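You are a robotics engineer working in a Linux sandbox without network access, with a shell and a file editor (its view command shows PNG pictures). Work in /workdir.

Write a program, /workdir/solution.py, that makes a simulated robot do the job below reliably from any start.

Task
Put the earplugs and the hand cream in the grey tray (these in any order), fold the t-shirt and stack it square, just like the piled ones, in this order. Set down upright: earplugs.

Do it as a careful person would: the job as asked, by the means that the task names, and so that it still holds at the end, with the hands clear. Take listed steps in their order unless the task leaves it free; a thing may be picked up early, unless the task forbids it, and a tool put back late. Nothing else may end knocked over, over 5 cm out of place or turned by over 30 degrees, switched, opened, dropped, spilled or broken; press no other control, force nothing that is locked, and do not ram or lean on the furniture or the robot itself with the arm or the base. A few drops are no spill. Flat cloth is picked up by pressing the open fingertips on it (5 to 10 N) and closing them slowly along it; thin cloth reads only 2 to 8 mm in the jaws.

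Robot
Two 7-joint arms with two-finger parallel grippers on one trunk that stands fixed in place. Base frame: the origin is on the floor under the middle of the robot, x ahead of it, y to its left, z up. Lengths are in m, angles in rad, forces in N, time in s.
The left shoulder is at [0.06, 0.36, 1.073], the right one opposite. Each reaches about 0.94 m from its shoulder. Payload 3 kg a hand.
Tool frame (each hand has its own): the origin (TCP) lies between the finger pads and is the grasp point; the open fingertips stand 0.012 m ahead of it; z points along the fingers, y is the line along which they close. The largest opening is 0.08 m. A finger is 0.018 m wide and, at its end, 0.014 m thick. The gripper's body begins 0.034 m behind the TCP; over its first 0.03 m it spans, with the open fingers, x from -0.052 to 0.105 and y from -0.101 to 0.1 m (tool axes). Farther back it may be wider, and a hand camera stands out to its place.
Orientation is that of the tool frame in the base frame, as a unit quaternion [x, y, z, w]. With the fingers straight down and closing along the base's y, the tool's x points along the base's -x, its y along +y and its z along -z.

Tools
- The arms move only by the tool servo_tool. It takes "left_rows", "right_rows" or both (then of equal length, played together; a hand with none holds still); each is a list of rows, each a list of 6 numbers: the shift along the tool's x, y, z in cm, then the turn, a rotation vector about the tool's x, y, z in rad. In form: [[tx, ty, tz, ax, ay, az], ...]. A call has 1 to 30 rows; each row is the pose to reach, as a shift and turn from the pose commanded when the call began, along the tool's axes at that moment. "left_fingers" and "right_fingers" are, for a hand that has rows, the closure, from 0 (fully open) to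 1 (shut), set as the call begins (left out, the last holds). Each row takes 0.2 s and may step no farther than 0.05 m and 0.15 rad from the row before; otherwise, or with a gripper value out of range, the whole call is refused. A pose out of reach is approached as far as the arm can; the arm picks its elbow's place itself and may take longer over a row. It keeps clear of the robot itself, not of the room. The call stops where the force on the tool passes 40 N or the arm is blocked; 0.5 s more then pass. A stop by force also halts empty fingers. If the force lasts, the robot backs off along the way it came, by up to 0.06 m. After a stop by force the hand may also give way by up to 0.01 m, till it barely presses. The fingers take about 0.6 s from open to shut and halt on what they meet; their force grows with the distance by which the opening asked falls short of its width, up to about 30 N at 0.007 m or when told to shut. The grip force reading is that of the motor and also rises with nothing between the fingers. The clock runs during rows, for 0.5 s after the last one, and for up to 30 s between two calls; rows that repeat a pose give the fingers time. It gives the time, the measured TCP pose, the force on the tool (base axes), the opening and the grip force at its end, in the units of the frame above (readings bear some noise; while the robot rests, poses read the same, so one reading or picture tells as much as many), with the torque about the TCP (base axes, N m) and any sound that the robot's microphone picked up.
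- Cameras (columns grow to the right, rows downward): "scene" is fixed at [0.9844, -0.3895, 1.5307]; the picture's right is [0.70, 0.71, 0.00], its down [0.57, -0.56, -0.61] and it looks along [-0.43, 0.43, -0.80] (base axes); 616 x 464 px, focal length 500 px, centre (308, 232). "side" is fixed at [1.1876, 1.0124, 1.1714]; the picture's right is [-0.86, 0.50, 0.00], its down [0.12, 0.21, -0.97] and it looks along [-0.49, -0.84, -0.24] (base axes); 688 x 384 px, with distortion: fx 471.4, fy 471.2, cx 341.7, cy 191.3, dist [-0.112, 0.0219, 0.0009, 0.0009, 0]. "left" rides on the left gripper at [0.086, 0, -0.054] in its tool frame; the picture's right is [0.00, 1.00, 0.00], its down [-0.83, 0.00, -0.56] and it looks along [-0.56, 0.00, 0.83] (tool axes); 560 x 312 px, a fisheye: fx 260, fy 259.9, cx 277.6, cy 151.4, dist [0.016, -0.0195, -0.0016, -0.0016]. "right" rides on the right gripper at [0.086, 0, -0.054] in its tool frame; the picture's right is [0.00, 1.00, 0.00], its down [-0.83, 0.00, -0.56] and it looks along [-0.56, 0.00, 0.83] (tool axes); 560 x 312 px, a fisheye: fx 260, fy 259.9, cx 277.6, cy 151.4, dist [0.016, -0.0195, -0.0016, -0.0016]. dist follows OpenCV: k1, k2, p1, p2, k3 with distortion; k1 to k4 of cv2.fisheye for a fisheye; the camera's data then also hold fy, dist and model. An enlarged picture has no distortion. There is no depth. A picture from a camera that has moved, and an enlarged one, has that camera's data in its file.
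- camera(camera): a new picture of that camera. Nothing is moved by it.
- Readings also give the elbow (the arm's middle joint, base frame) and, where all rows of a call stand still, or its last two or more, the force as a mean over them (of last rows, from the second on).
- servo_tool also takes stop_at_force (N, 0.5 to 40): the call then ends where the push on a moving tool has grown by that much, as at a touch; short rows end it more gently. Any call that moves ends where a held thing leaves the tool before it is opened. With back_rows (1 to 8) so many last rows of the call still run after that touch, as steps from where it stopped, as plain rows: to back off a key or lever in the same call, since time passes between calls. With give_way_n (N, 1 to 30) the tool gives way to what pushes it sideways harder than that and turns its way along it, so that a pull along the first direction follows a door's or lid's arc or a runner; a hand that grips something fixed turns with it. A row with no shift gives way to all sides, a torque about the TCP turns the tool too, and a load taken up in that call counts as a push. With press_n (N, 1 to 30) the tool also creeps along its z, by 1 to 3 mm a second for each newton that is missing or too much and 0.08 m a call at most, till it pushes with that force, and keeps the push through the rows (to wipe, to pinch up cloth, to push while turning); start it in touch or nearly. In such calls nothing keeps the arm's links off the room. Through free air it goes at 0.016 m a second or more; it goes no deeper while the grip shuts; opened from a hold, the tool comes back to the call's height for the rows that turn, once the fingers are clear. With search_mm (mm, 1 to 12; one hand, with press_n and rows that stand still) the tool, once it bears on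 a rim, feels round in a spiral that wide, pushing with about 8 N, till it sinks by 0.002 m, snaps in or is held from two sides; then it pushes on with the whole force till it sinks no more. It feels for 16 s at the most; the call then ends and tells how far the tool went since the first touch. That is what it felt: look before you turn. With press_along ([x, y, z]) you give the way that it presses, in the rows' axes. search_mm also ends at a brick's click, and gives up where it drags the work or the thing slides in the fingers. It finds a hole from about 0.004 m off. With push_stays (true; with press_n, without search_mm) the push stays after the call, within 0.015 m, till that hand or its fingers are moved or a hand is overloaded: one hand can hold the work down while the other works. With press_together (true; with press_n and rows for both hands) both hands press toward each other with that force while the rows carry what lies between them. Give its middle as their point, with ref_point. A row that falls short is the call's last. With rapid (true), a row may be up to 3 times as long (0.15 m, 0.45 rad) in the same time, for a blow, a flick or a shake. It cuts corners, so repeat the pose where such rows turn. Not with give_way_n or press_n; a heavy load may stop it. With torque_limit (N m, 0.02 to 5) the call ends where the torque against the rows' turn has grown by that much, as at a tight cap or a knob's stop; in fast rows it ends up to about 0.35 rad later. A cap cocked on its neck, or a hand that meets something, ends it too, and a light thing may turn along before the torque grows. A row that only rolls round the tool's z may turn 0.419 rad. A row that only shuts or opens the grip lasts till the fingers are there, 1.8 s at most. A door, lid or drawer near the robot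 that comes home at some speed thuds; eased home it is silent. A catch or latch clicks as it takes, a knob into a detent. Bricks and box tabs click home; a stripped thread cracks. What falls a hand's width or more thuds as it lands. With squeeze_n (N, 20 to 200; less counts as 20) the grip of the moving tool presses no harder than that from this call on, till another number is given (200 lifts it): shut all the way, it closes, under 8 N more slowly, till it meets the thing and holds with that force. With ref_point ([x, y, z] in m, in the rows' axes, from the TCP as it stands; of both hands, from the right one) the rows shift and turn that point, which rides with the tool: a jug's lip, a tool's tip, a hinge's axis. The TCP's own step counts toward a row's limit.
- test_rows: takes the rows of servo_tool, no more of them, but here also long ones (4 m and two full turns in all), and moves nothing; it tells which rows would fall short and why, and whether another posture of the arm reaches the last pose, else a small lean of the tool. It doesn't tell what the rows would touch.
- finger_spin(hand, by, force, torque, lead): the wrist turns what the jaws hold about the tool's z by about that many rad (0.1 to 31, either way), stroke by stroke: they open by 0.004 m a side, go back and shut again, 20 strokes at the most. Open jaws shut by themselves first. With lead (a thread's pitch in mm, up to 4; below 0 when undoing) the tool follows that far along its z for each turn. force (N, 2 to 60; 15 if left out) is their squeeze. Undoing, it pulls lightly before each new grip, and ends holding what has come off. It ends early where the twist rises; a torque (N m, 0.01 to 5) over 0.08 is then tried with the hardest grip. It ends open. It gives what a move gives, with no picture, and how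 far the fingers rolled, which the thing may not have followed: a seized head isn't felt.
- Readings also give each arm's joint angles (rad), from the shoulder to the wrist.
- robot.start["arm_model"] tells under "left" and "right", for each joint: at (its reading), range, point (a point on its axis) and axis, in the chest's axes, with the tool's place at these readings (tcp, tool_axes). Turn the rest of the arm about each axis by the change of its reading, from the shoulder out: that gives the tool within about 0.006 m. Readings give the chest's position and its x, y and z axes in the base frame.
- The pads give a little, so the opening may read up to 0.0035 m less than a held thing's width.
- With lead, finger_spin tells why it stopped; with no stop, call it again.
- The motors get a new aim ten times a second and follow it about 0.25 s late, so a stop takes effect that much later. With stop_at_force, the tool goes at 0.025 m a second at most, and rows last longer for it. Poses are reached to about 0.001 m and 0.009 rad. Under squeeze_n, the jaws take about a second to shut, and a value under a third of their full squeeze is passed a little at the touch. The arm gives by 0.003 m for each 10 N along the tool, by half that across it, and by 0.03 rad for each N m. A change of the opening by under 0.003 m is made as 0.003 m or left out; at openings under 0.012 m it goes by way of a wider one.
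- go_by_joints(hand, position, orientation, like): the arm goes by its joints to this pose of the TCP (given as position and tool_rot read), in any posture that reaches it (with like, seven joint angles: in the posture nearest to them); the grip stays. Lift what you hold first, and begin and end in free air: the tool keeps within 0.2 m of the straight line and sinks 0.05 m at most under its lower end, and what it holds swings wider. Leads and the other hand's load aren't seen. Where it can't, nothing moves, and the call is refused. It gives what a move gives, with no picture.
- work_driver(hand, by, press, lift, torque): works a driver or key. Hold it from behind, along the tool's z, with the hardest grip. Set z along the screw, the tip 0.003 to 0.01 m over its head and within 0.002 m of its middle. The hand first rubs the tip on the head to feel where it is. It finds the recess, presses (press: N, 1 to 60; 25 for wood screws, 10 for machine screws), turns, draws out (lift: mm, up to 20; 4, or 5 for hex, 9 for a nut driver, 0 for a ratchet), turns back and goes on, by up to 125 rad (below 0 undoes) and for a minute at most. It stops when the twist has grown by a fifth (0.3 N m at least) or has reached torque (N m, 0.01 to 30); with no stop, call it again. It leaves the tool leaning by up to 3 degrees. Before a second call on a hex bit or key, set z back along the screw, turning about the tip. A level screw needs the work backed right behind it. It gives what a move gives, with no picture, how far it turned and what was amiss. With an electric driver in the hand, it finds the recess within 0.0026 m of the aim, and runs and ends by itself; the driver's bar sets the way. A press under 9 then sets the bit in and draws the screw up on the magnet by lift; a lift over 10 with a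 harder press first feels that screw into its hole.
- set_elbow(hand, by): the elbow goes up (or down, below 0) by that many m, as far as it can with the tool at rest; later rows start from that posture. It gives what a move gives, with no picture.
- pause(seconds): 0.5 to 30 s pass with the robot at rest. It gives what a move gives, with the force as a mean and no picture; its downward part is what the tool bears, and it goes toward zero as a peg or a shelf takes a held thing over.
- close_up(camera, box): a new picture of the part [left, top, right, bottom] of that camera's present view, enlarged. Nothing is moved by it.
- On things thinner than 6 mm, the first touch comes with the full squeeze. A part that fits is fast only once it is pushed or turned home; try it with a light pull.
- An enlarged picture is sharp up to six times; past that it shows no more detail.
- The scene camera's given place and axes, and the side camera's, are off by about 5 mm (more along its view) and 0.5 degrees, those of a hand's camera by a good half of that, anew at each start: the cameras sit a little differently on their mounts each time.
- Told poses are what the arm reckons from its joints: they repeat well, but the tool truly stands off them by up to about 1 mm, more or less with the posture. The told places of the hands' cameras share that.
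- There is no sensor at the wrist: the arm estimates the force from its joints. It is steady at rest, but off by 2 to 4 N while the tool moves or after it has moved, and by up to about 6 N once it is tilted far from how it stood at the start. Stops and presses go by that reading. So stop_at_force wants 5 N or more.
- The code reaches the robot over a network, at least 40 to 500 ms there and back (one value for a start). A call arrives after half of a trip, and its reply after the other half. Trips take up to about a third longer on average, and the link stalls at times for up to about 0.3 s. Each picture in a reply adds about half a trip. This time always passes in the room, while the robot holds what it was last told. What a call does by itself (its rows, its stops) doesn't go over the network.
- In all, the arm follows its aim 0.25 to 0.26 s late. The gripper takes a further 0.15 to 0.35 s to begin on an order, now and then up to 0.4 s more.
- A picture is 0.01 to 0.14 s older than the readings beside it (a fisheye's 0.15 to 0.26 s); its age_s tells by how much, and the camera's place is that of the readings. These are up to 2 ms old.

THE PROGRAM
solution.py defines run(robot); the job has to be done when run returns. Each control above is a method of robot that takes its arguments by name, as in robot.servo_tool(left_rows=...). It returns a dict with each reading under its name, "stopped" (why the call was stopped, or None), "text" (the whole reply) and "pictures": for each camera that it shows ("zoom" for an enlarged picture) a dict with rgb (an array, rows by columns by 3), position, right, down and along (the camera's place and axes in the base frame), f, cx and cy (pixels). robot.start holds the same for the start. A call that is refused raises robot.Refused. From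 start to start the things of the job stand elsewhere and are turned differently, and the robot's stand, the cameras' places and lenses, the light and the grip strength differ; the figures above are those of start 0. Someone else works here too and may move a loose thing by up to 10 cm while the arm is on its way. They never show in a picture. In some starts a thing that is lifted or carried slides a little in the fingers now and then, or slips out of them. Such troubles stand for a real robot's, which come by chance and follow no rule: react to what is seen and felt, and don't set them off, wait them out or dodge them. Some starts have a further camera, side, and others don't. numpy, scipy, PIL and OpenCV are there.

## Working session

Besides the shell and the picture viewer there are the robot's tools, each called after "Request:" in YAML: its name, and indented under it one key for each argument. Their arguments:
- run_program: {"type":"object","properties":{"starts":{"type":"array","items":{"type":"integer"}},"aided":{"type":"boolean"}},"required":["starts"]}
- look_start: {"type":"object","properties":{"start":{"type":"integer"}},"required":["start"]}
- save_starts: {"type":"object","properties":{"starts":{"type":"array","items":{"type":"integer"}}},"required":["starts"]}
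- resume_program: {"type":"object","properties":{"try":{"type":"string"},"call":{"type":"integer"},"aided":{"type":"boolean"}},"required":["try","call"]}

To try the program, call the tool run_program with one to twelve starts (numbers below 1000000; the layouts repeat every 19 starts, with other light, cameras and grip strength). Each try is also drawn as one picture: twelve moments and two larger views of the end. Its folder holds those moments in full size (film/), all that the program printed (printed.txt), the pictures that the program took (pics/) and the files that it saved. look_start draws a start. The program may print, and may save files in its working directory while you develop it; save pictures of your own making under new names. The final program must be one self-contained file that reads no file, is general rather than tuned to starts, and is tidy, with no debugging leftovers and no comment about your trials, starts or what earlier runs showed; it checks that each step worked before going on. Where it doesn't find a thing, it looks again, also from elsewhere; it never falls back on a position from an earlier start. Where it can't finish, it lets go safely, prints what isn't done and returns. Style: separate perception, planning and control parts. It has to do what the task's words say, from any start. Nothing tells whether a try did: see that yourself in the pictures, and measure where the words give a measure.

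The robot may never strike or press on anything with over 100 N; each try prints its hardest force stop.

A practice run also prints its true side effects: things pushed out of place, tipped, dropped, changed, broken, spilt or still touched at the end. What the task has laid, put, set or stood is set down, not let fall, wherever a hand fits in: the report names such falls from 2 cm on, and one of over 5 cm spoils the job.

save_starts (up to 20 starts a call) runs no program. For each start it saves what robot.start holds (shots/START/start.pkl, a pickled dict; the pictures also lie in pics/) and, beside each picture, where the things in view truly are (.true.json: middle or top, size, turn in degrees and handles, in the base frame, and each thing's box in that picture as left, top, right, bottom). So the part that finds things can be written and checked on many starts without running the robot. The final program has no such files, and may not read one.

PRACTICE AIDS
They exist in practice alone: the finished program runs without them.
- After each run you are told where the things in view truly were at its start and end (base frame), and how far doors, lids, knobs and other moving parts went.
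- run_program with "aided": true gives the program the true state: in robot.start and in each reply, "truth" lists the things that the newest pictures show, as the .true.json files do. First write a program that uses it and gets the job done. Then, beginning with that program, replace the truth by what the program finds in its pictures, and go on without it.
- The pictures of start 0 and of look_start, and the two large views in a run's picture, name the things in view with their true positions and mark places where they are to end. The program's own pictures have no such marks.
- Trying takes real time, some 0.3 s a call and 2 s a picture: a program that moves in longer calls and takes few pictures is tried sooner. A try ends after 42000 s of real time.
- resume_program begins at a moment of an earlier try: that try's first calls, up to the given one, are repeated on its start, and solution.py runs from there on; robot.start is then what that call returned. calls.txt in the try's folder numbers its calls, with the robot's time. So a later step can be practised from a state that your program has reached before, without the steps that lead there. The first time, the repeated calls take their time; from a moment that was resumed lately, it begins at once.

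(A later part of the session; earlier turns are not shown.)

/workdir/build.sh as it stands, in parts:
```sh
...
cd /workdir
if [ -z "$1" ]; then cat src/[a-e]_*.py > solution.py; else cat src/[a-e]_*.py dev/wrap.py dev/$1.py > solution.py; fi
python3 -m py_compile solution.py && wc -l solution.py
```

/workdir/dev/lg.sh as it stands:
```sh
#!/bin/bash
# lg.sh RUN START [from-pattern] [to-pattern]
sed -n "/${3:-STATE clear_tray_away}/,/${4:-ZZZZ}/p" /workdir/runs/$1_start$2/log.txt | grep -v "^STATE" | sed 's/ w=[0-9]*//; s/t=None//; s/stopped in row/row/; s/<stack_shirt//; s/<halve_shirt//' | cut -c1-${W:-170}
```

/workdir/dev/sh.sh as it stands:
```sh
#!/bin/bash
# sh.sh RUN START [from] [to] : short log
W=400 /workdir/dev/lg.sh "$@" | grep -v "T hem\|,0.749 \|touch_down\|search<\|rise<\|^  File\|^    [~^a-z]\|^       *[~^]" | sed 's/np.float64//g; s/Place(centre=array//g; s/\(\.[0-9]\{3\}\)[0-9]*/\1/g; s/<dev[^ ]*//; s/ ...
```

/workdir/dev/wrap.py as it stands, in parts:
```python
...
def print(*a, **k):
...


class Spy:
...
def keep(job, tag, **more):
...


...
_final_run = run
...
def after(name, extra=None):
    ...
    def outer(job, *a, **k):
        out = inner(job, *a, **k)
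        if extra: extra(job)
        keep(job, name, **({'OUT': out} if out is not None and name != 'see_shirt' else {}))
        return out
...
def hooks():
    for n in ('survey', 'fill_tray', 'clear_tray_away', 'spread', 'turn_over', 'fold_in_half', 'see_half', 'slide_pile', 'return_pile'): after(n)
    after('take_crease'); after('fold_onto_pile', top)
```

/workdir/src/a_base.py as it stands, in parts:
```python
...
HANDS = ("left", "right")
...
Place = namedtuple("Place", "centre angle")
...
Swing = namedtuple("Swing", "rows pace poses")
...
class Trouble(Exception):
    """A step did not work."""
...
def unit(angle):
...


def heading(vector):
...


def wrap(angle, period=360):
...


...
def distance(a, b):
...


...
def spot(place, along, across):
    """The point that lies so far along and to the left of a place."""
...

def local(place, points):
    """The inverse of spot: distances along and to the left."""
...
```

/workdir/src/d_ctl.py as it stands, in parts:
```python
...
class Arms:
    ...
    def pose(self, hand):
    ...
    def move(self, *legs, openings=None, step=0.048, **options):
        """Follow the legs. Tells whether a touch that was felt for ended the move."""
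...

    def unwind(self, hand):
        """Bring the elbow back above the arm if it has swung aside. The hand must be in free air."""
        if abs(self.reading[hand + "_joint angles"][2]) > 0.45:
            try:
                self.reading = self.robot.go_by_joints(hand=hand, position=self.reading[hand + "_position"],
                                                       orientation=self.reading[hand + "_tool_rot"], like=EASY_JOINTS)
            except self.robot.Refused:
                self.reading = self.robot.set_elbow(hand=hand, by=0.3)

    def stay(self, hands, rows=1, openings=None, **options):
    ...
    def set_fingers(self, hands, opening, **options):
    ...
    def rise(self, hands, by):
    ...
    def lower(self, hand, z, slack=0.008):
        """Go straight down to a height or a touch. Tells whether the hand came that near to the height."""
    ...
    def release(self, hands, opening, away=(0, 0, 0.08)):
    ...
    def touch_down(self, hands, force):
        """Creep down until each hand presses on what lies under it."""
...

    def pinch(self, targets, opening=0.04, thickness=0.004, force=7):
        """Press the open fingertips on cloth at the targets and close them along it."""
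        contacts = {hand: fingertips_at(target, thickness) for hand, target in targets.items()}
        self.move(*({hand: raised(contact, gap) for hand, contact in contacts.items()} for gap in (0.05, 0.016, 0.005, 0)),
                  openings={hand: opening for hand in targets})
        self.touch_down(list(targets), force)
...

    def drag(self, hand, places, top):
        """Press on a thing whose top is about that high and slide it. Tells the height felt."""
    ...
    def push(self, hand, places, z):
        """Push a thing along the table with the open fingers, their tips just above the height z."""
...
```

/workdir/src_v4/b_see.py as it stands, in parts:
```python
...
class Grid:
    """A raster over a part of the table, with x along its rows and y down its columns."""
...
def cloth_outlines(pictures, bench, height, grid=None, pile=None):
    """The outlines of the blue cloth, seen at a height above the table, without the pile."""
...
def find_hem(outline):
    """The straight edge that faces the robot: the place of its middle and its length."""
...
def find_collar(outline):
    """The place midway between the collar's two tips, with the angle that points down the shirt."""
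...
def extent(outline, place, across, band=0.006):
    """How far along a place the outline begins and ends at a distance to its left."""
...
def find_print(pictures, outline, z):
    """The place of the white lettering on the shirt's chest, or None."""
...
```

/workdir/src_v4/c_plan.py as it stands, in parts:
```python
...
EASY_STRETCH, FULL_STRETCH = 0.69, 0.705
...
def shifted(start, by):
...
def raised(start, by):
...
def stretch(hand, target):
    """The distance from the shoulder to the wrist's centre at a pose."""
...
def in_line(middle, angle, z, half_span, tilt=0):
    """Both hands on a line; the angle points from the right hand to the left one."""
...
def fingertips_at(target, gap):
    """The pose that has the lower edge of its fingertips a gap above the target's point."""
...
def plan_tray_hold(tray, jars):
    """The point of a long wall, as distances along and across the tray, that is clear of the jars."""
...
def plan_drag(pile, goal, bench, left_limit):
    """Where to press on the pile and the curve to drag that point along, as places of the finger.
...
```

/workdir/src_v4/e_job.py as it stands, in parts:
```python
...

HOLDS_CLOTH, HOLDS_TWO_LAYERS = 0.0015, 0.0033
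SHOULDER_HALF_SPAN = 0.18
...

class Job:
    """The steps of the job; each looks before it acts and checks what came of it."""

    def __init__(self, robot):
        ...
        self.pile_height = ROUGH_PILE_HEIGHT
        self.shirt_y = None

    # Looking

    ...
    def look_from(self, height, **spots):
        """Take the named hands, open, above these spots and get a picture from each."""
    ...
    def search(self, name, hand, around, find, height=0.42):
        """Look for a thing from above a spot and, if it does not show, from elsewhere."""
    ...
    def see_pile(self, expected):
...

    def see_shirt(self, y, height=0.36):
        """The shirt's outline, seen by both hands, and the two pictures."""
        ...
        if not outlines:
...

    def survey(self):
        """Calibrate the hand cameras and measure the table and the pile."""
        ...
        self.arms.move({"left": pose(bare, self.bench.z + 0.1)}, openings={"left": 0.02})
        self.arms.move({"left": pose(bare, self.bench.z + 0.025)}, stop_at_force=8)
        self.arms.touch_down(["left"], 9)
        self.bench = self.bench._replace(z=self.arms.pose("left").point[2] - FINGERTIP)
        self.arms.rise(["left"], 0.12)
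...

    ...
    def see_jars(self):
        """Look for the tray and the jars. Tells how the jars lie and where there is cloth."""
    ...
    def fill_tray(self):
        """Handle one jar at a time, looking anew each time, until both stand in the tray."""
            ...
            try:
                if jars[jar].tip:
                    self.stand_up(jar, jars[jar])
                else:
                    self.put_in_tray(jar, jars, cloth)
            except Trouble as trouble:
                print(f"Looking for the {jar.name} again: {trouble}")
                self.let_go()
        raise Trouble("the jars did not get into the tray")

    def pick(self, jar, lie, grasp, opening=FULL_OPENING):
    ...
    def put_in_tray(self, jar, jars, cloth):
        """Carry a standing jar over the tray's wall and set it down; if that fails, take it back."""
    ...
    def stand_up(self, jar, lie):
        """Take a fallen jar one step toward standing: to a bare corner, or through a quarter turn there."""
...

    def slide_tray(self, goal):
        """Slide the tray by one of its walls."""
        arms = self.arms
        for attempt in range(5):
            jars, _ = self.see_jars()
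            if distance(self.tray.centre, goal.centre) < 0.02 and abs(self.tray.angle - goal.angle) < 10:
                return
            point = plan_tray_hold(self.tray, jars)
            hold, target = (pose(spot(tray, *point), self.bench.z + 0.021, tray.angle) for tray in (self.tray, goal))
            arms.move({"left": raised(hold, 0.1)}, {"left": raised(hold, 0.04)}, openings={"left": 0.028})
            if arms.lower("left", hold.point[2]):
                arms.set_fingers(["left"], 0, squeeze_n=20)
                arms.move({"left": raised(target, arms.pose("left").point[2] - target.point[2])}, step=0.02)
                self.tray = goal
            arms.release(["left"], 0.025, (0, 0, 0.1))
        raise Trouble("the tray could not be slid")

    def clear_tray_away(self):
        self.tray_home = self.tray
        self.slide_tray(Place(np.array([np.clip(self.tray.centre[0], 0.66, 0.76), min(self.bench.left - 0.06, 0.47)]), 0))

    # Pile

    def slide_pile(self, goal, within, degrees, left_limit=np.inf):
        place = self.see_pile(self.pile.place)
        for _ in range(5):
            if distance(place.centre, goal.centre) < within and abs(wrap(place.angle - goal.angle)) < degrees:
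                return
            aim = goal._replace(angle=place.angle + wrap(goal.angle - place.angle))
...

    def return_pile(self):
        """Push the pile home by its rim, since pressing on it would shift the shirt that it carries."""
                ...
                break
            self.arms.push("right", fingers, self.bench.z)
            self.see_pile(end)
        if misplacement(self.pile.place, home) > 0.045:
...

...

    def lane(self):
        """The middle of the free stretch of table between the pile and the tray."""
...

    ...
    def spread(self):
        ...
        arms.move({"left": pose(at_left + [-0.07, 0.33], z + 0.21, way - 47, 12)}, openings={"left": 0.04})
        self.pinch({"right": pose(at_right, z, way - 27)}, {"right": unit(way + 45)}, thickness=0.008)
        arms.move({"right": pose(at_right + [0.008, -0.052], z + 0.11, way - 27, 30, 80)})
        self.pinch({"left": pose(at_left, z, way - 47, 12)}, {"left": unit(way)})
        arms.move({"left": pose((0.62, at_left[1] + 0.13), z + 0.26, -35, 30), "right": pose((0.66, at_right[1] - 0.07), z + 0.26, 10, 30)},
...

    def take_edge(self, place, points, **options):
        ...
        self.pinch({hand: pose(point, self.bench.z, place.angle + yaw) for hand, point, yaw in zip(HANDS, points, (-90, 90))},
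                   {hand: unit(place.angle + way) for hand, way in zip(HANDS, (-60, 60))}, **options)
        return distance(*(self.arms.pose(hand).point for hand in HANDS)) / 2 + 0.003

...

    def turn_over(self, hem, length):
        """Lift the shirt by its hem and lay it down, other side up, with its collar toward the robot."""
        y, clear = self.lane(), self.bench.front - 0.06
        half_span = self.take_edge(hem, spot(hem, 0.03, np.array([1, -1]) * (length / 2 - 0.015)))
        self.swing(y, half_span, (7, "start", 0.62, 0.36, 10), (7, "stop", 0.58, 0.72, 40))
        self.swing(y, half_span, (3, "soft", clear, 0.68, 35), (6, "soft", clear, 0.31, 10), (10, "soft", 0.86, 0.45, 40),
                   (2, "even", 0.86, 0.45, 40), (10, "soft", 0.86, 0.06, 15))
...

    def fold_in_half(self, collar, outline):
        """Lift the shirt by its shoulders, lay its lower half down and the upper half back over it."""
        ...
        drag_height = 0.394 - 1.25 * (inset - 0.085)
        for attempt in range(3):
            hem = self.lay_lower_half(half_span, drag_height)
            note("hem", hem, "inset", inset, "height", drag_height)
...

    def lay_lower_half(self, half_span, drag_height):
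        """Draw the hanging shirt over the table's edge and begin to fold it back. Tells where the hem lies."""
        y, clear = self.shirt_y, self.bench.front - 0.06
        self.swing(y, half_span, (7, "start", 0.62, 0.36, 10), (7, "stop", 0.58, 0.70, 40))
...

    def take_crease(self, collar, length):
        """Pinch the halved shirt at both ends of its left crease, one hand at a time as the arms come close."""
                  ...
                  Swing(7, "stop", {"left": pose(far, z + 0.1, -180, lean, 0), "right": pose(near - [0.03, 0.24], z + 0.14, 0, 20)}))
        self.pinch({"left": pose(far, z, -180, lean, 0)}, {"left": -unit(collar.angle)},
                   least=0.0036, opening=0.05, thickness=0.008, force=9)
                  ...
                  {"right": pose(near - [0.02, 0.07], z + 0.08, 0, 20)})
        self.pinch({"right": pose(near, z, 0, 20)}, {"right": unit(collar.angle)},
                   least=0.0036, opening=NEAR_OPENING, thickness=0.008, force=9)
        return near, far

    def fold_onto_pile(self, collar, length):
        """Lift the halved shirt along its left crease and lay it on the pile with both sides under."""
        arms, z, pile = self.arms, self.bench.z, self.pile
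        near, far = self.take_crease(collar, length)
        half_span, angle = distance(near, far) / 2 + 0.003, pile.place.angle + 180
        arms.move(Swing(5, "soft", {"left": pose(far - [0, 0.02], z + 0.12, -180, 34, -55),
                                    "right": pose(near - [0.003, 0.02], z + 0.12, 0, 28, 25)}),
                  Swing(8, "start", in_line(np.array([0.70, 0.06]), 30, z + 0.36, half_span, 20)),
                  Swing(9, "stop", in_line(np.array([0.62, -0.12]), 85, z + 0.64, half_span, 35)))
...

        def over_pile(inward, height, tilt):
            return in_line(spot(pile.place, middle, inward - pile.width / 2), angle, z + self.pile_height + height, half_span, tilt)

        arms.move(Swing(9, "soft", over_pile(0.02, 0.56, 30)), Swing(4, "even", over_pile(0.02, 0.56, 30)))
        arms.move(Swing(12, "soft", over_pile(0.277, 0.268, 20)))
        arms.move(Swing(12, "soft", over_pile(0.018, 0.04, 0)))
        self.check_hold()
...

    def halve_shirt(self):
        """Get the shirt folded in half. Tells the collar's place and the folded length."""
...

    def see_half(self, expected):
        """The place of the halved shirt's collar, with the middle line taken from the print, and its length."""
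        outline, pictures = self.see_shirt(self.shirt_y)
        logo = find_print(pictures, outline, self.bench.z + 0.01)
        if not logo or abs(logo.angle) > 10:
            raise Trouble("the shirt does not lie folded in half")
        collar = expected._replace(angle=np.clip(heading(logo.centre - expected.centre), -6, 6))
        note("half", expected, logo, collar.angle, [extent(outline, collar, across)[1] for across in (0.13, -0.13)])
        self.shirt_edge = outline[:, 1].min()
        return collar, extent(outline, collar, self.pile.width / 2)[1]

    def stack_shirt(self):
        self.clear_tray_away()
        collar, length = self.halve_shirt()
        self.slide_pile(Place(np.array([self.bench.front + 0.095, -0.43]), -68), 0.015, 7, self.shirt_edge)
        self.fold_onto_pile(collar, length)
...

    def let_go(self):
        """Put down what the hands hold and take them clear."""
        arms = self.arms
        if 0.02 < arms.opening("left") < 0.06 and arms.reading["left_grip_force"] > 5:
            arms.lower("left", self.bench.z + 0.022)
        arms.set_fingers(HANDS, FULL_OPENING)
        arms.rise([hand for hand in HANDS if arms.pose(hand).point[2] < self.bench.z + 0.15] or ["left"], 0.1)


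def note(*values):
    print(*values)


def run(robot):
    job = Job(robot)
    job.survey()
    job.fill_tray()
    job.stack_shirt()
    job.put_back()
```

```bash
cd /workdir && python3 - <<'E'
p='src/e_job.py'; s=open(p).read()
def rep(a,b,cnt=1):
    global s
    assert s.count(a)>=1,a
    s=s.replace(a,b,cnt)
def between(a,b,new):
    global s
    i=s.index(a); j=s.index(b,i) if b else len(s)
    s=s[:i]+new+s[j:]
between('HOLDS_CLOTH,','class Job','''HOLDS_CLOTH, HOLDS_TWO_LAYERS, HOLDS_FOUR_LAYERS = 0.0015, 0.0033, 0.0058
SHOULDER_HALF_SPAN = 0.18
HEM_SETBACK = 0.035
FOLDING_Y = 0.045
LEAST_HAND_SPAN = 0.222
NEAR_DEPTH, NEAR_OPENING, LAY_ROWS, LAY_TURN = 0.048, 0.05, 12, 1.8


''')
rep('''        self.shirt_y = None

''','''
    def let_go(self):
        """Put down what the hands hold and take them clear."""
        arms, z = self.arms, self.bench.z
        hanging = {hand: arms.pose(hand) for hand in HANDS if arms.opening(hand) < 0.012 and arms.pose(hand).point[2] > z + 0.15}
        with suppress(Trouble):
            if 0.02 < arms.opening("left") < 0.06 and arms.reading["left_grip_force"] > 5:
                arms.lower("left", z + 0.022)
            elif hanging:
                middle = np.mean([held.point for held in hanging.values()], 0)
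                arms.move(*({hand: shifted(held, (self.bench.front + 0.16, 0, height) - middle) for hand, held in hanging.items()}
                            for height in (z + 0.5, z + 0.13)))
        with suppress(Trouble):
            arms.set_fingers(HANDS, 0.06)
            arms.move({hand: raised(arms.pose(hand), max(0, z + 0.16 - arms.pose(hand).point[2])) for hand in HANDS})

    @contextmanager
    def attempt(self, name):
        """Let go after a failure, so that the caller can look again and repeat the step."""
        try:
            yield
        except Trouble as trouble:
            print(f"An attempt to {name} failed: {trouble}.")
            self.let_go()

    def insist(self, name, step):
        for _ in range(2):
            with self.attempt(name):
                return step()
        raise Trouble(f"it was not possible to {name}")

''')
between('    def see_shirt','    def survey','''    def see_shirt(self, name, y, find):
        """Look for a feature of the shirt with both hands and, if it does not show, from elsewhere."""
        for x, apart, height in ((0.56, 0.17, 0.36), (0.62, 0.2, 0.42), (0.53, 0.15, 0.3)):
            pictures = self.look_from(height, left=(x, y + apart), right=(x, y - apart))
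            outlines = cloth_outlines(pictures, self.bench, 0.004, pile=self.pile)
            found = outlines and find(outlines[0], pictures)
            if found:
                return found, outlines[0]
        raise Trouble(f"the shirt's {name} was not found")

''')
rep('''        self.arms.move({"left": pose(bare, self.bench.z + 0.025)}, stop_at_force=8)
''','''        self.arms.move({"left": pose(bare, self.bench.z + 0.025)}, stop_at_force=8)
        self.arms.move({"left": raised(self.arms.pose("left"), -0.03)}, step=0.0015, stop_at_force=6)
''')
rep('''            try:
                if jars[jar].tip:
                    self.stand_up(jar, jars[jar])
                else:
                    self.put_in_tray(jar, jars, cloth)
            except Trouble as trouble:
                print(f"Looking for the {jar.name} again: {trouble}")
                self.let_go()
''','''            with self.attempt(f"move the {jar.name}"):
                if jars[jar].tip:
                    self.stand_up(jar, jars[jar])
                else:
                    self.put_in_tray(jar, jars, cloth)
''')
between('    def slide_tray','    # Pile','''    def slide_tray(self, goal):
        """Slide the tray by one of its walls, so slowly that the jars in it stay as they stand."""
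        arms = self.arms
        for _ in range(6):
            jars, _ = self.see_jars()
            if distance(self.tray.centre, goal.centre) < 0.02 and abs(self.tray.angle - goal.angle) < 10:
                return
            point = plan_tray_hold(self.tray, jars)
            hold, target = (pose(spot(tray, *point), self.bench.z + 0.021, tray.angle) for tray in (self.tray, goal))
            with self.attempt("slide the tray"):
                arms.move({"left": raised(hold, 0.1)}, {"left": raised(hold, 0.04)}, openings={"left": 0.028})
                if arms.lower("left", hold.point[2]):
                    arms.set_fingers(["left"], 0, squeeze_n=20)
                    arms.move({"left": raised(target, arms.pose("left").point[2] - target.point[2])}, step=0.002)
                    self.tray = goal
                arms.release(["left"], 0.025, (0, 0, 0.1))
        raise Trouble("the tray could not be slid")

    def clear_tray_away(self):
        self.tray_home = self.tray
        self.slide_tray(Place(np.array([np.clip(self.tray.centre[0], 0.66, 0.76), min(self.bench.left - 0.06, 0.47)]), 0))
        self.fill_tray()

    def return_tray(self):
        self.slide_tray(self.tray_home)
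        self.fill_tray()

''')
between('    def slide_pile','    def return_pile','''    def fetch_pile(self, left_limit):
        """Slide the pile to where both hands reach it, keeping it to the right of a limit."""
        goal = Place(np.array([self.bench.front + 0.095, -0.43]), -68)
        place = self.see_pile(self.pile.place)
        for _ in range(6):
            turn = wrap(goal.angle - place.angle)
            if distance(place.centre, goal.centre) < 0.015 and abs(turn) < 7:
                return
            aim = goal._replace(angle=place.angle + turn * (abs(turn) > 5))
            with self.attempt("slide the pile"):
                way = plan_drag(self.pile, aim, self.bench, left_limit)
                self.pile_height = self.arms.drag("right", way, self.bench.z + self.pile_height) - self.bench.z
                place = aim
            place = self.see_pile(place)
        raise Trouble("the pile could not be slid")

''')
rep('''            self.arms.push("right", fingers, self.bench.z)
''','''            with self.attempt("push the pile"):
                self.arms.push("right", fingers, self.bench.z)
''')
between('    def pinch','    def lane','''    def pinch(self, targets, deeper, least=HOLDS_CLOTH, opening=0.04, wider=0, **options):
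        """Pinch the cloth; a hand that gets too few layers tries again, farther in or more widely."""
        for enough in (least, least, 0.7 * least, HOLDS_CLOTH):
            self.arms.pinch(targets, opening, **options)
            targets = {hand: shifted(target, np.append(deeper[hand], 0))
                       for hand, target in targets.items() if self.arms.opening(hand) < max(enough, HOLDS_CLOTH)}
            if not targets:
                return
            opening = min(opening + wider, 0.07)
            self.arms.release(list(targets), opening, (0, 0, 0.04))
        raise Trouble("the cloth could not be pinched")

''')
rep('{"right": unit(way + 45)}','{"right": 0.01 * unit(way + 45)}')
rep('{"left": unit(way)}','{"left": 0.01 * unit(way)}')
rep('{hand: unit(place.angle + way)','{hand: 0.01 * unit(place.angle + way)')
rep('''    def turn_over(self, hem, length):
''','''    def turn_over(self):
''')
rep('''        y, clear = self.lane(), self.bench.front - 0.06
''','''        y, clear = self.lane(), self.bench.front - 0.06
        (hem, length), _ = self.see_shirt("hem", y, lambda outline, _: find_hem(outline))
        note("hem edge", hem, length)
''')
between('    def fold_in_half','        sides = ','''    def fold_in_half(self):
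        """Lift the shirt by its shoulders, lay its lower half down and the upper half back over it."""
        y, hem_goal = FOLDING_Y, self.bench.front + 0.04
        collar, outline = self.see_shirt("collar", self.lane(), lambda outline, _: find_collar(outline))
        note("collar", collar)
''')
rep('for attempt in range(3):\n            hem =','for _ in range(5):\n            hem =')
rep('y, clear = self.shirt_y, self','y, clear = FOLDING_Y, self')
between('    def take_crease','        lean = ','''    def see_half(self, expected):
        """The halved shirt's collar, with the middle line taken through the print, and its outline."""
        logo, outline = self.see_shirt("print", FOLDING_Y, lambda outline, pictures: find_print(pictures, outline, self.bench.z + 0.01))
        collar = expected._replace(angle=np.clip(heading(logo.centre - expected.centre), -6, 6))
        note("half", expected, logo, collar.angle, [extent(outline, collar, across)[1] for across in (0.13, -0.13)])
        if abs(logo.angle) > 10 or not abs(extent(outline, collar, self.pile.width / 2)[1] - self.pile.length) < 0.05:
            raise Trouble("the shirt does not lie folded in half")
        return collar, outline

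    def take_crease(self, collar, length):
        """Pinch the halved shirt at both ends of its left crease, one hand at a time as the arms come close."""
        arms, z, crease = self.arms, self.bench.z, self.pile.width / 2
        far = spot(collar, length - 0.025, crease + 0.002)
        near = spot(collar, min(HEM_SETBACK + NEAR_DEPTH, length - 0.025 - LEAST_HAND_SPAN), crease + 0.014)
''')
rep('{"left": -unit(collar.angle)}','{"left": -0.005 * unit(collar.angle)}')
rep('''{"right": unit(collar.angle)},
                   least=0.0036, opening=NEAR_OPENING, thickness=0.008, force=9)''','''{"right": (0, 0)},
                   least=HOLDS_FOUR_LAYERS, opening=NEAR_OPENING, wider=0.01, thickness=0.008, force=9)''')
rep('''        arms, z, pile = self.arms, self.bench.z, self.pile
        near, far = self.take_crease(collar, length)
        half_span, angle = distance(near, far) / 2 + 0.003, pile.place.angle + 180
''','''        arms, z, pile = self.arms, self.bench.z, self.pile
        near, far = self.take_crease(collar, length)
        # The shoulder that hangs beyond the near hand flares outward; a slight turn makes up for that.
        aim = Place(spot(pile.place, 0, 0.005), pile.place.angle + LAY_TURN)
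        half_span, angle = distance(near, far) / 2 + 0.003, aim.angle + 180
''')
rep('in_line(spot(pile.place, middle,','in_line(spot(aim, middle,')
rep('Swing(12, "soft", over_pile(0.277','Swing(LAY_ROWS, "soft", over_pile(0.277')
rep('Swing(12, "soft", over_pile(0.018','Swing(LAY_ROWS, "soft", over_pile(0.018')
between('    def halve_shirt','def note','''    def lies_square(self):
        """Whether the shirt keeps to the pile's edges and shows its print straight and in the middle."""
        place, length, width = self.pile

        def find(picture):
            outlines = cloth_outlines([picture], self.bench, self.pile_height, Grid.around(place.centre, 0.3, 0.002))
            logo = outlines and find_print([picture], outlines[0], self.bench.z + self.pile_height + 0.01)
            return logo and (logo, outlines[0])

        around = np.clip(place.centre[0] - 0.1, 0.5, 0.66), max(place.centre[1], -0.68)
        logo, outline = self.search("stacked shirt", "right", around, find)
        along, across = local(place, outline)
        overhang = max(abs(along).max() - length / 2, abs(across).max() - width / 2)
        note("square", overhang, local(place, logo.centre), wrap(logo.angle - place.angle, 180))
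        return overhang < 0.035 and abs(local(place, logo.centre)[1]) < 0.025 and abs(wrap(logo.angle - place.angle, 180)) < 10

    def stack_shirt(self):
        self.clear_tray_away()
        self.insist("spread the shirt", self.spread)
        self.insist("turn the shirt over", self.turn_over)
        collar, outline = self.see_half(self.insist("fold the shirt in half", self.fold_in_half))
        self.fetch_pile(outline[:, 1].min())
        self.fold_onto_pile(collar, extent(outline, collar, self.pile.width / 2)[1])
        if not self.lies_square():
            print("Not done: the t-shirt is on the pile, but it does not lie square.")


''')
between('def run(robot)',None,'''def run(robot):
    job = Job(robot)
    steps = [("find the table and the pile", job.survey),
             ("put the earplugs and the hand cream in the tray", job.fill_tray),
             ("fold the t-shirt and stack it", job.stack_shirt),
             ("put the tray back", job.return_tray),
             ("put the pile back", job.return_pile)]
    for index, (_, step) in enumerate(steps):
        try:
            step()
        except Trouble as trouble:
            job.let_go()
            print(f"Stopped, since {trouble}. Not done: " + "; ".join(name for name, _ in steps[index:]) + ".")
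            return
''')
open(p,'w').write(s)
E
grep -n "def pinch" src/d_ctl.py; ./build.sh
```

```text
90:    def pinch(self, targets, opening=0.04, thickness=0.004, force=7):
1283 solution.py
```

```bash
cd /workdir && python3 - <<'E'
p='src/e_job.py'; s=open(p).read()
a='''            arms.set_fingers(HANDS, 0.06)
'''
assert a in s
s=s.replace(a,'''            arms.stay(HANDS, openings={hand: arms.opening(hand) + 0.025 for hand in HANDS})
''')
open(p,'w').write(s)
p='dev/wrap.py'; s=open(p).read()
s=s.replace("'slide_pile', 'return_pile'","'fetch_pile', 'return_tray', 'return_pile'").replace("after('fold_onto_pile', top)","after('fold_onto_pile'); after('lies_square')").replace("and name != 'see_shirt'","and name != 'see_half'")
open(p,'w').write(s)
E
cat > dev/r_virt.py <<'E'
def dev(robot):
    global LEAST_HAND_SPAN, NEAR_DEPTH
    spy = Spy(robot); job = Job(spy); arms = job.arms
    s = int(__import__('os').getcwd().split('start')[-1])
    job.survey(); keep(job, 'survey'); job.fill_tray(); job.clear_tray_away(); keep(job, 'clear_tray_away')
    NEAR_DEPTH = 0.1
    def pinch(targets, deeper, thickness=0.004, opening=0.04, **k):
        c = {h: fingertips_at(t, thickness) for h, t in targets.items()}
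        arms.move(*({h: raised(p, g) for h, p in c.items()} for g in (0.05, 0.016, 0.005, -0.001)), openings={h: opening for h in c})
        note('miss', [round(float(distance(arms.pose(h).point, p.point)), 4) for h, p in c.items()])
        arms.set_fingers(list(c), 0)
    job.pinch = pinch
    LEAST_HAND_SPAN = (0.222, 0.214, 0.218)[s % 3]
    for cx, ang, length in ((0.51, -5, 0.33), (0.51, 2, 0.345), (0.535, -5, 0.323), (0.535, 2, 0.34), (0.56, -5, 0.345), (0.56, 2, 0.35)):
        job.look_from(0.36, left=(0.56, 0.215), right=(0.56, -0.125))
        job.look_from(0.42, right=(0.5, -0.43))
        try:
            near, far = job.take_crease(Place(np.array([cx, 0.045]), ang), length); z = job.bench.z
            arms.move(Swing(5, "soft", {"left": pose(far - [0, 0.02], z + 0.12, -180, 34, -55), "right": pose(near - [0.003, 0.02], z + 0.12, 0, 28, 25)}),
                      Swing(8, "start", in_line(np.array([0.70, 0.06]), 30, z + 0.36, LEAST_HAND_SPAN / 2 + 0.003, 20)),
                      Swing(9, "stop", in_line(np.array([0.62, -0.12]), 85, z + 0.64, LEAST_HAND_SPAN / 2 + 0.003, 35)))
            note('OK', LEAST_HAND_SPAN, cx, ang, length)
        except Trouble as e:
            note('FAILED', LEAST_HAND_SPAN, cx, ang, length, e)
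            arms.move({'right': shifted(arms.pose('right'), (-0.05, -0.15, 0.1))}); arms.rise(HANDS, 0.15)
    job.return_tray()
E
./build.sh r_virt
```

```text
1400 solution.py
```

Request:
run_program:
  starts: [60,61,62]
  aided: true

```text
start 60: the program ran to its end; ended at 357 s after 151 calls; force stops 0; side effects: none; picture: runs/045_start60/film.png
truly, at the start (base frame, m): earplugs middle [0.603, -0.047, 0.763], turned -114.0 degrees; grey tray top [0.799, 0.187, 0.744], turned -117.0 degrees; hand cream middle [0.71, 0.01, 0.755], turned 18.0 degrees; work t-shirt middle [0.79, -0.291, 0.757], its own corners (two of the hem, then the upper outer ends) [[0.758, -0.438, 0.742], [0.78, -0.432, 0.741], [0.596, -0.231, 0.741], [0.687, -0.324, 0.746]], the middle of its top edge [0.854, -0.038, 0.746], 32% lying open; grey tray middle [0.799, 0.187, 0.752], turned -117.0 degrees
truly, at the end (base frame, m): earplugs middle [0.829, 0.162, 0.767], turned -110.0 degrees; grey tray top [0.793, 0.182, 0.744], turned -116.0 degrees; hand cream middle [0.775, 0.189, 0.759], turned -24.0 degrees; work t-shirt middle [0.79, -0.291, 0.757], its own corners (two of the hem, then the upper outer ends) [[0.758, -0.438, 0.742], [0.78, -0.432, 0.741], [0.596, -0.231, 0.741], [0.687, -0.324, 0.746]], the middle of its top edge [0.854, -0.038, 0.746], 32% lying open; grey tray middle [0.793, 0.182, 0.752], turned -116.0 degrees

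start 61: the program ran to its end; ended at 327 s after 146 calls; force stops 0; side effects: none; picture: runs/045_start61/film.png
truly, at the start (base frame, m): earplugs middle [0.665, 0.151, 0.763], turned -108.0 degrees; grey tray top [0.677, 0.342, 0.744], turned -81.0 degrees; hand cream middle [0.786, 0.206, 0.755], turned -165.0 degrees; work t-shirt middle [0.79, -0.141, 0.757], its own corners (two of the hem, then the upper outer ends) [[0.758, -0.288, 0.742], [0.78, -0.282, 0.741], [0.596, -0.081, 0.741], [0.687, -0.174, 0.746]], the middle of its top edge [0.854, 0.112, 0.746], 32% lying open; grey tray middle [0.677, 0.342, 0.752], turned -81.0 degrees
truly, at the end (base frame, m): earplugs middle [0.72, 0.339, 0.767], turned -114.0 degrees; grey tray top [0.677, 0.336, 0.744], turned -81.0 degrees; hand cream middle [0.658, 0.33, 0.759], turned -172.0 degrees; work t-shirt middle [0.612, -0.231, 0.781], its own corners (two of the hem, then the upper outer ends) [[0.703, -0.128, 0.742], [0.632, -0.215, 0.741], [0.644, -0.354, 0.743], [0.686, -0.287, 0.752]], the middle of its top edge [0.623, -0.273, 0.837], 15% lying open; grey tray middle [0.677, 0.336, 0.752], turned -81.0 degrees

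start 62: the program ran to its end; ended at 329 s after 148 calls; force stops 0; side effects: work tee on the floor; picture: runs/045_start62/film.png
truly, at the start (base frame, m): earplugs middle [0.615, 0.191, 0.763], turned -97.0 degrees; grey tray top [0.741, 0.364, 0.744], turned -64.0 degrees; hand cream middle [0.7, 0.216, 0.755], turned -97.0 degrees; work t-shirt middle [0.79, -0.141, 0.757], its own corners (two of the hem, then the upper outer ends) [[0.758, -0.288, 0.742], [0.78, -0.282, 0.741], [0.596, -0.081, 0.741], [0.687, -0.174, 0.746]], the middle of its top edge [0.854, 0.112, 0.746], 32% lying open; grey tray middle [0.741, 0.364, 0.752], turned -64.0 degrees
truly, at the end (base frame, m): earplugs middle [0.779, 0.382, 0.767], turned -100.0 degrees; grey tray top [0.741, 0.362, 0.744], turned -64.0 degrees; hand cream middle [0.723, 0.356, 0.759], turned -131.0 degrees; work t-shirt middle [0.491, -0.012, 0.026], its own corners (two of the hem, then the upper outer ends) [[0.321, -0.134, 0.002], [0.351, -0.094, 0.01], [0.611, -0.075, 0.001], [0.425, -0.172, 0.001]], the middle of its top edge [0.519, 0.132, 0.002], 21% lying open; grey tray middle [0.741, 0.362, 0.752], turned -64.0 degrees
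```

```bash
cd /workdir && for s in 60 61 62; do grep -h "# OK\|# FAILED\|# miss" runs/045_start$s/log.txt | tr '\n' ' ' | sed 's/   # //g; s/OK/\nOK/g; s/FAILED/\nFAILED/g'; echo; done; dev/sh.sh 045 60 | head -14 | tail -8; grep "slide_tray" runs/045_start60/log.txt | tail -14 | cut -c1-130
```

```text
miss [0.001] miss [0.001] 
OK 0.222 0.51 -5 0.33 miss [0.0017] miss [0.0012] 
OK 0.222 0.51 2 0.345 miss [0.0014] miss [0.0013] 
OK 0.222 0.535 -5 0.323 miss [0.0012] miss [0.0014] 
OK 0.222 0.535 2 0.34 miss [0.0011] 
FAILED 0.222 0.56 -5 0.345 the right hand did not get where it should miss [0.0014] miss [0.0009] 
OK 0.222 0.56 2 0.35 
miss [0.0005] 
FAILED 0.214 0.51 -5 0.33 the right hand did not get where it should miss [0.0013] miss [0.0006] 
OK 0.214 0.51 2 0.345 miss [0.0012] miss [0.0007] 
OK 0.214 0.535 -5 0.323 miss [0.0015] miss [0.0043] 
OK 0.214 0.535 2 0.34 miss [0.0009] 
FAILED 0.214 0.56 -5 0.345 the right hand did not get where it should miss [0.0011] miss [0.0015] 
OK 0.214 0.56 2 0.35 
miss [0.0011] miss [0.001] 
OK 0.218 0.51 -5 0.33 miss [0.002] miss [0.0007] 
OK 0.218 0.51 2 0.345 miss [0.0009] miss [0.0011] 
OK 0.218 0.535 -5 0.323 miss [0.0009] miss [0.0018] 
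OK 0.218 0.535 2 0.34 miss [0.0012] 
FAILED 0.218 0.56 -5 0.345 the right hand did not get where it should miss [0.0017] miss [0.0015] 
OK 0.218 0.56 2 0.35 
[63] pinch<take_crease 4 t=135.8 | l 0.823,0.155,0.761 F0,0,0 o50.0 g0
   # miss [0.001]
[64] set_fingers<pinch<take_crease 1 t=138.7 | l 0.823,0.155,0.761 F0,0,0 o0.0 g0
[65] take_crease 8 t=141.1 | l 0.820,0.154,0.792 F-3,-2,2 o0.0 g0 | r 0.584,0.115,0.819 F2,1,0 o80.1 g0
[66] pinch<take_crease 5 t=143.0 | r 0.602,0.186,0.763 F2,1,1 o50.0 g0
   # miss [0.001]
[67] set_fingers<pinch<take_crease 1 t=144.7 | r 0.602,0.186,0.763 F3,1,0 o0.0 g25
[68] dev<<module><_run_code 22 t=149.9 | l 0.628,-0.007,1.380 F-1,-1,-0 o0.0 g0 | r 0.609,-0.235,1.378 F0,2,-1 o0.0 g25
[54] search<see_jars<slide_tray left t=None w=88165
[137] search<see_jars<slide_tray 13 t=313.1 w=88297 | l 0.620,0.382,1.101 F1,4,1 o79.4 g0 q-0.1,0.0,0.0,2.0,0.0,1.2,-0.0
[138] search<see_jars<slide_tray left t=None w=88298
[139] slide_tray<return_tray<dev 8 t=316.4 w=88300 | l 0.702,0.477,0.801 F1,2,2 o28.3 g0 q-0.2,0.7,-0.0,1.8,0.0,0.7,-0.2
[140] lower<slide_tray<return_tray 9 t=319.0 w=88301 | l 0.701,0.477,0.760 F1,3,1 o28.3 g0 q-0.2,0.8,-0.0,1.8,0.0,0.6,-0.2
[141] set_fingers<slide_tray<return_tray 1 t=321.9 w=88304 | l 0.702,0.478,0.761 F2,4,2 o2.8 g20 q-0.2,0.8,-0.0,1.8,0.0,0.6,-0.2
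[142] slide_tray<return_tray<dev 30 t=328.8 w=88315 | l 0.716,0.419,0.761 F0,4,0 o2.8 g20 q-0.1,0.8,0.0,1.7,-0.0,0.6,-0.2
[143] slide_tray<return_tray<dev 30 t=335.7 w=88325 | l 0.731,0.361,0.761 F-1,5,2 o2.8 g20 q-0.0,0.8,0.0,1.7,-0.0,0.6,-0.2
[144] slide_tray<return_tray<dev 30 t=342.6 w=88335 | l 0.746,0.303,0.760 F0,4,3 o2.8 g20 q0.0,0.9,0.1,1.6,-0.1,0.7,-0.2
[145] slide_tray<return_tray<dev 26 t=348.6 w=88344 | l 0.758,0.254,0.760 F-0,2,2 o2.8 g20 q0.1,0.9,0.1,1.5,-0.1,0.7,-0.3
[146] set_fingers<release<slide_tray 1 t=350.1 w=88346 | l 0.758,0.253,0.760 F-0,2,1 o24.8 g0 q0.1,0.9,0.1,1.5,-0.1,0.7,-0.3
[147] release<slide_tray<return_tray 3 t=351.6 w=88347 | l 0.758,0.252,0.860 F0,1,-1 o24.8 g0 q0.1,0.7,0.1,1.6,-0.1,0.9,-0.3
[148] search<see_jars<slide_tray 7 t=354.0 w=88348 | l 0.621,0.166,1.101 F0,1,0 o79.8 g0 q0.2,0.1,0.1,1.8,-0.0,1.2,0.3
[149] search<see_jars<slide_tray left t=None w=88349
```

```bash
cd /workdir && grep -h -B5 "# FAILED" runs/045_start6[01]/log.txt | grep "^\[\|FAILED" | cut -c1-250; echo; grep -h -B5 "# OK" runs/045_start60/log.txt | grep "^\[.*take_crease" | grep -v set_fing | cut -c1-250; cat dev/r_x.py
```

```text
[117] pinch<take_crease<dev 4 t=263.9 w=88265 | l 0.885,0.153,0.762 F4,3,-1 o50.4 g0 q0.1,1.3,0.3,0.9,-0.7,0.5,-2.5
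[118] set_fingers<pinch<take_crease 1 t=266.5 w=88267 | l 0.885,0.153,0.762 F4,3,-1 o0.0 g26 q0.1,1.3,0.3,0.9,-0.7,0.5,-2.5
[119] take_crease<dev<<module> 9 t=270.1 w=88269 | l 0.886,0.153,0.792 F-1,0,-1 o0.0 g26 q-0.2,1.4,0.8,0.8,-0.3,0.7,-3.1 | r 0.650,0.114,0.820 F0,2,1 o79.4 g0 q0.4,0.9,0.4,1.5,-0.9,0.7,1.3
[120] pinch<take_crease<dev 5 t=271.9 w=88270 | r 0.662,0.167,0.814 F2,-0,0 o49.7 g0 q0.5,1.1,0.4,1.2,-0.8,0.8,1.2
   # FAILED 0.222 0.56 -5 0.345 the right hand did not get where it should
[62] pinch<take_crease<dev 4 t=121.0 w=88174 | l 0.823,0.154,0.761 F0,0,-0 o49.6 g0 q-0.0,1.2,0.5,1.1,-0.7,0.7,-2.5
[63] set_fingers<pinch<take_crease 1 t=124.2 w=88236 | l 0.823,0.154,0.762 F0,0,-0 o1.9 g17 q-0.0,1.2,0.5,1.1,-0.7,0.7,-2.5
[64] take_crease<dev<<module> 8 t=126.7 w=88280 | l 0.821,0.154,0.792 F0,0,-1 o2.2 g16 q-0.4,1.3,0.8,1.4,-0.5,0.5,-2.9 | r 0.593,0.115,0.819 F1,-1,-0 o80.0 g0 q0.7,0.8,0.0,1.7,-0.6,0.5,1.2
[65] pinch<take_crease<dev 5 t=128.4 w=88310 | r 0.608,0.177,0.814 F0,-1,1 o49.9 g0 q0.7,0.9,0.1,1.4,-0.5,0.6,1.2
   # FAILED 0.214 0.51 -5 0.33 the right hand did not get where it should
[113] pinch<take_crease<dev 4 t=247.7 w=89351 | l 0.885,0.153,0.762 F-0,0,-1 o51.5 g0 q0.1,1.3,0.3,0.9,-0.8,0.5,-2.5
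[114] set_fingers<pinch<take_crease 1 t=250.3 w=89353 | l 0.885,0.153,0.762 F0,0,-1 o0.0 g22 q0.1,1.3,0.3,0.9,-0.8,0.5,-2.5
[115] take_crease<dev<<module> 9 t=253.0 w=89354 | l 0.885,0.153,0.792 F0,0,-0 o0.0 g21 q-0.2,1.5,0.8,0.8,-0.4,0.7,-3.0 | r 0.658,0.113,0.819 F2,-0,-0 o80.0 g0 q0.4,0.9,0.4,1.4,-0.9,0.7,1.2
[116] pinch<take_crease<dev 5 t=254.3 w=89356 | r 0.669,0.163,0.815 F2,-0,-2 o49.9 g0 q0.5,1.1,0.4,1.2,-0.8,0.8,1.2
   # FAILED 0.214 0.56 -5 0.345 the right hand did not get where it should

[65] take_crease<dev<<module> 8 t=141.1 w=88182 | l 0.820,0.154,0.792 F-3,-2,2 o0.0 g0 q-0.3,1.2,0.7,1.4,-0.3,0.4,-3.0 | r 0.584,0.115,0.819 F2,1,0 o80.1 g0 q0.7,0.7,0.1,1.7,-0.6,0.5,1.3
[66] pinch<take_crease<dev 5 t=143.0 w=88183 | r 0.602,0.186,0.763 F2,1,1 o50.0 g0 q0.7,1.0,0.1,1.3,-0.6,0.6,1.2
[78] take_crease<dev<<module> 8 t=170.1 w=88202 | l 0.820,0.192,0.793 F-2,-0,0 o0.0 g0 q-0.5,1.2,0.8,1.4,-0.4,0.5,-3.0 | r 0.583,0.127,0.820 F2,0,1 o79.8 g0 q0.5,0.8,0.3,1.7,-0.8,0.6,1.4
[79] pinch<take_crease<dev 5 t=171.9 w=88203 | r 0.598,0.197,0.763 F2,1,2 o50.0 g0 q0.6,1.1,0.3,1.3,-0.8,0.7,1.4
[92] take_crease<dev<<module> 8 t=203.4 w=88224 | l 0.839,0.155,0.793 F-1,0,1 o0.0 g0 q-0.2,1.2,0.6,1.3,-0.0,0.5,-3.2 | r 0.603,0.116,0.820 F2,-0,-0 o80.1 g0 q0.3,0.9,0.5,1.6,-1.1,0.7,1.4
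[93] pinch<take_crease<dev 5 t=205.3 w=88225 | r 0.619,0.187,0.761 F2,-1,2 o50.0 g0 q0.5,1.2,0.5,1.2,-1.0,0.8,1.4
[106] take_crease<dev<<module> 8 t=238.2 w=88248 | l 0.841,0.193,0.792 F-0,-1,1 o0.0 g0 q-0.3,1.2,0.7,1.3,-0.2,0.5,-3.1 | r 0.603,0.127,0.821 F0,1,1 o80.1 g0 q0.6,0.8,0.2,1.6,-0.7,0.6,1.3
[107] pinch<take_crease<dev 5 t=240.1 w=88249 | r 0.618,0.197,0.762 F2,0,0 o50.0 g0 q0.7,1.1,0.2,1.2,-0.7,0.7,1.3
[133] take_crease<dev<<module> 8 t=300.7 w=88289 | l 0.875,0.193,0.792 F-3,-2,0 o0.0 g26 q-0.2,1.3,0.6,1.0,-0.1,0.6,-3.2 | r 0.637,0.127,0.819 F2,0,1 o79.4 g0 q0.5,0.9,0.3,1.5,-0.8,0.7,1.3
[134] pinch<take_crease<dev 5 t=302.6 w=88290 | r 0.654,0.198,0.762 F3,1,1 o49.7 g0 q0.6,1.2,0.3,1.0,-0.8,0.8,1.2
import re as _re
def dev(robot):
    spy = Spy(robot); job = Job(spy); arms = job.arms; z = 0.74
    def rows(hand, poses):
        base = arms.pose(hand)
        return [[*(100 * (p.point - base.point) @ base.axes).tolist(), *Rotation.from_matrix(base.axes.T @ p.axes).as_rotvec().tolist()] for p in poses]
    job.look_from(0.36, left=(0.56, 0.215), right=(0.56, -0.125))
    for fx in (0.85, 0.875):
        far = np.array([fx, 0.165]); near = np.array([fx - 0.243, 0.19])
        def least(h, yaw, toward, t0=0): return next((t for t in range(t0, 44, 2) if stretch("left", pose(far, z + 0.016 + h, yaw, t, toward)) < FULL_STRETCH), 44)
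        arms.move({"left": pose(far, z + 0.12, -180, 16, 0), "right": pose(near - [0.03, 0.16], z + 0.14, 25, 20)}, openings={h: 0.05 for h in HANDS})
        for h, yaw, toward, t0 in [(0, -180, 0, 0), (0, -205, -25, 0), (0, -205, -25, 24), (0.04, -180, 0, 0), (0.07, -180, 0, 0), (0.04, -180, -60, 30), (0.04, -180, -75, 40), (0.06, -180, -60, 30)]:
            lean = least(h, yaw, toward, t0); L = pose(far, z + 0.016 + h, yaw, lean, toward); out = []
            for ryaw, tilt in [(0, 10), (0, 20), (25, 10), (25, 20), (25, 28), (45, 10), (45, 20)]:
                R = fingertips_at(pose(near, z, ryaw, tilt), 0.004)
                rp = [arms.pose('right'), shifted(R, (-0.03, -0.12, 0.06)), shifted(R, (-0.015, -0.06, 0.035)), shifted(R, (-0.005, -0.02, 0.025)), R] + [shifted(R, (0.01 * k, 0, 0.005 * k)) for k in range(1, 7)]
                try:
                    text = robot.test_rows(left_rows=rows('left', [raised(L, 0.02)] + [L] * (len(rp) - 1)), right_rows=rows('right', rp))['text']
                    bad = [(m[0][0], int(m[1])) for m in _re.findall(r'(left|right) hand would fall short: row (\d+)', text)]
                    out.append(f"{ryaw}/{tilt}:" + (','.join(f'{a}{b - 6}' for a, b in bad) or '6+') + ('' if 'other arm' in text or not bad else '!'))
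                except Exception as e: out.append('EXC' + str(e)[:60])
            note(fx, 'left', h, yaw, toward, lean, ' '.join(out))
```

```bash
cd /workdir && python3 - <<'E'
p='src/e_job.py'; s=open(p).read()
def rep(a,b,cnt=1):
    global s
    assert s.count(a)>=1,a
    s=s.replace(a,b,cnt)
def between(a,b,new):
    global s
    i=s.index(a); j=s.index(b,i) if b else len(s)
    s=s[:i]+new+s[j:]
rep('LEAST_HAND_SPAN = 0.222\n','')
between('    def take_crease','    def fold_onto_pile','''    def take_crease(self, collar, length):
        """Pinch the halved shirt at both ends of its left crease, one hand at a time as the arms come close."""
        arms, z, crease = self.arms, self.bench.z, self.pile.width / 2
        far = spot(collar, length - 0.025, crease + 0.002)
        nears = spot(collar, HEM_SETBACK + NEAR_DEPTH - np.array([0, 0.008, 0.016, 0.024]), crease + 0.014)
        lean = next((tilt for tilt in range(12, 40, 2)
                     if stretch("left", pose(far, z + 0.016, -180, tilt, 0)) < FULL_STRETCH), 40)
        arms.move(Swing(8, "start", {"left": pose((0.68, 0.25), z + 0.26, -100, 5, -20), "right": pose((0.55, -0.15), z + 0.3, 0, 5)}),
                  Swing(7, "stop", {"left": pose(far, z + 0.1, -180, lean, 0), "right": pose(nears[0] - [0.03, 0.24], z + 0.14, 0, 20)}))
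        self.pinch({"left": pose(far, z, -180, lean, 0)}, {"left": -0.005 * unit(collar.angle)},
                   least=0.0036, opening=0.05, thickness=0.008, force=9)
        arms.move({"left": pose(far - [0.005, 0], z + 0.052, -180, 34, -62)})
        for near in nears:
            if arms.gets_to("right", pose(near - [0.02, 0.07], z + 0.08, 0, 20), pose(near, z + 0.075, 0, 20)):
                break
        self.pinch({"right": pose(near, z, 0, 20)}, {"right": (0, 0)},
                   least=HOLDS_FOUR_LAYERS, opening=NEAR_OPENING, wider=0.01, thickness=0.008, force=9)
        return near, far

''')
open(p,'w').write(s)
p='src/d_ctl.py'; s=open(p).read()
rep('''    def unwind(self''','''    def gets_to(self, hand, *poses):
        """Try a move that the other arm may be in the way of; the arms keep clear of each other."""
        with suppress(Trouble):
            self.move(*({hand: target} for target in poses))
        return distance(self.pose(hand).point, poses[-1].point) < 0.004

    def unwind(self''')
open(p,'w').write(s)
E
cat > dev/r_var.py <<'E'
import os as _os
def dev(robot):
    global LAY_ROWS
    s = int(_os.getcwd().split('start')[-1]); v = s % 4
    LAY_ROWS = (12, 20)[v % 2]
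    note('variant', v, LAY_ROWS)
    inner = Job.lies_square
    def lies_square(job):
        out = inner(job)
        if v >= 2:
            pl, arms = job.pile.place, job.arms
            for along in (-0.1, 0.03):
                p = pose(spot(pl, along, 0.1), 0.85, pl.angle + 90)
                arms.move({'right': raised(p, 0.03)}, {'right': p}, openings={'right': 0.055})
                arms.touch_down(['right'], 7); note('pat', arms.pose('right').point)
                arms.rise(['right'], 0.08)
            out = inner(job)
        return out
    lies_square.__code__ = lies_square.__code__.replace(co_name='run')
    Job.lies_square = lies_square
    hooks()
    _final_run(Spy(robot))
E
./build.sh r_var
```

```text
1403 solution.py
```

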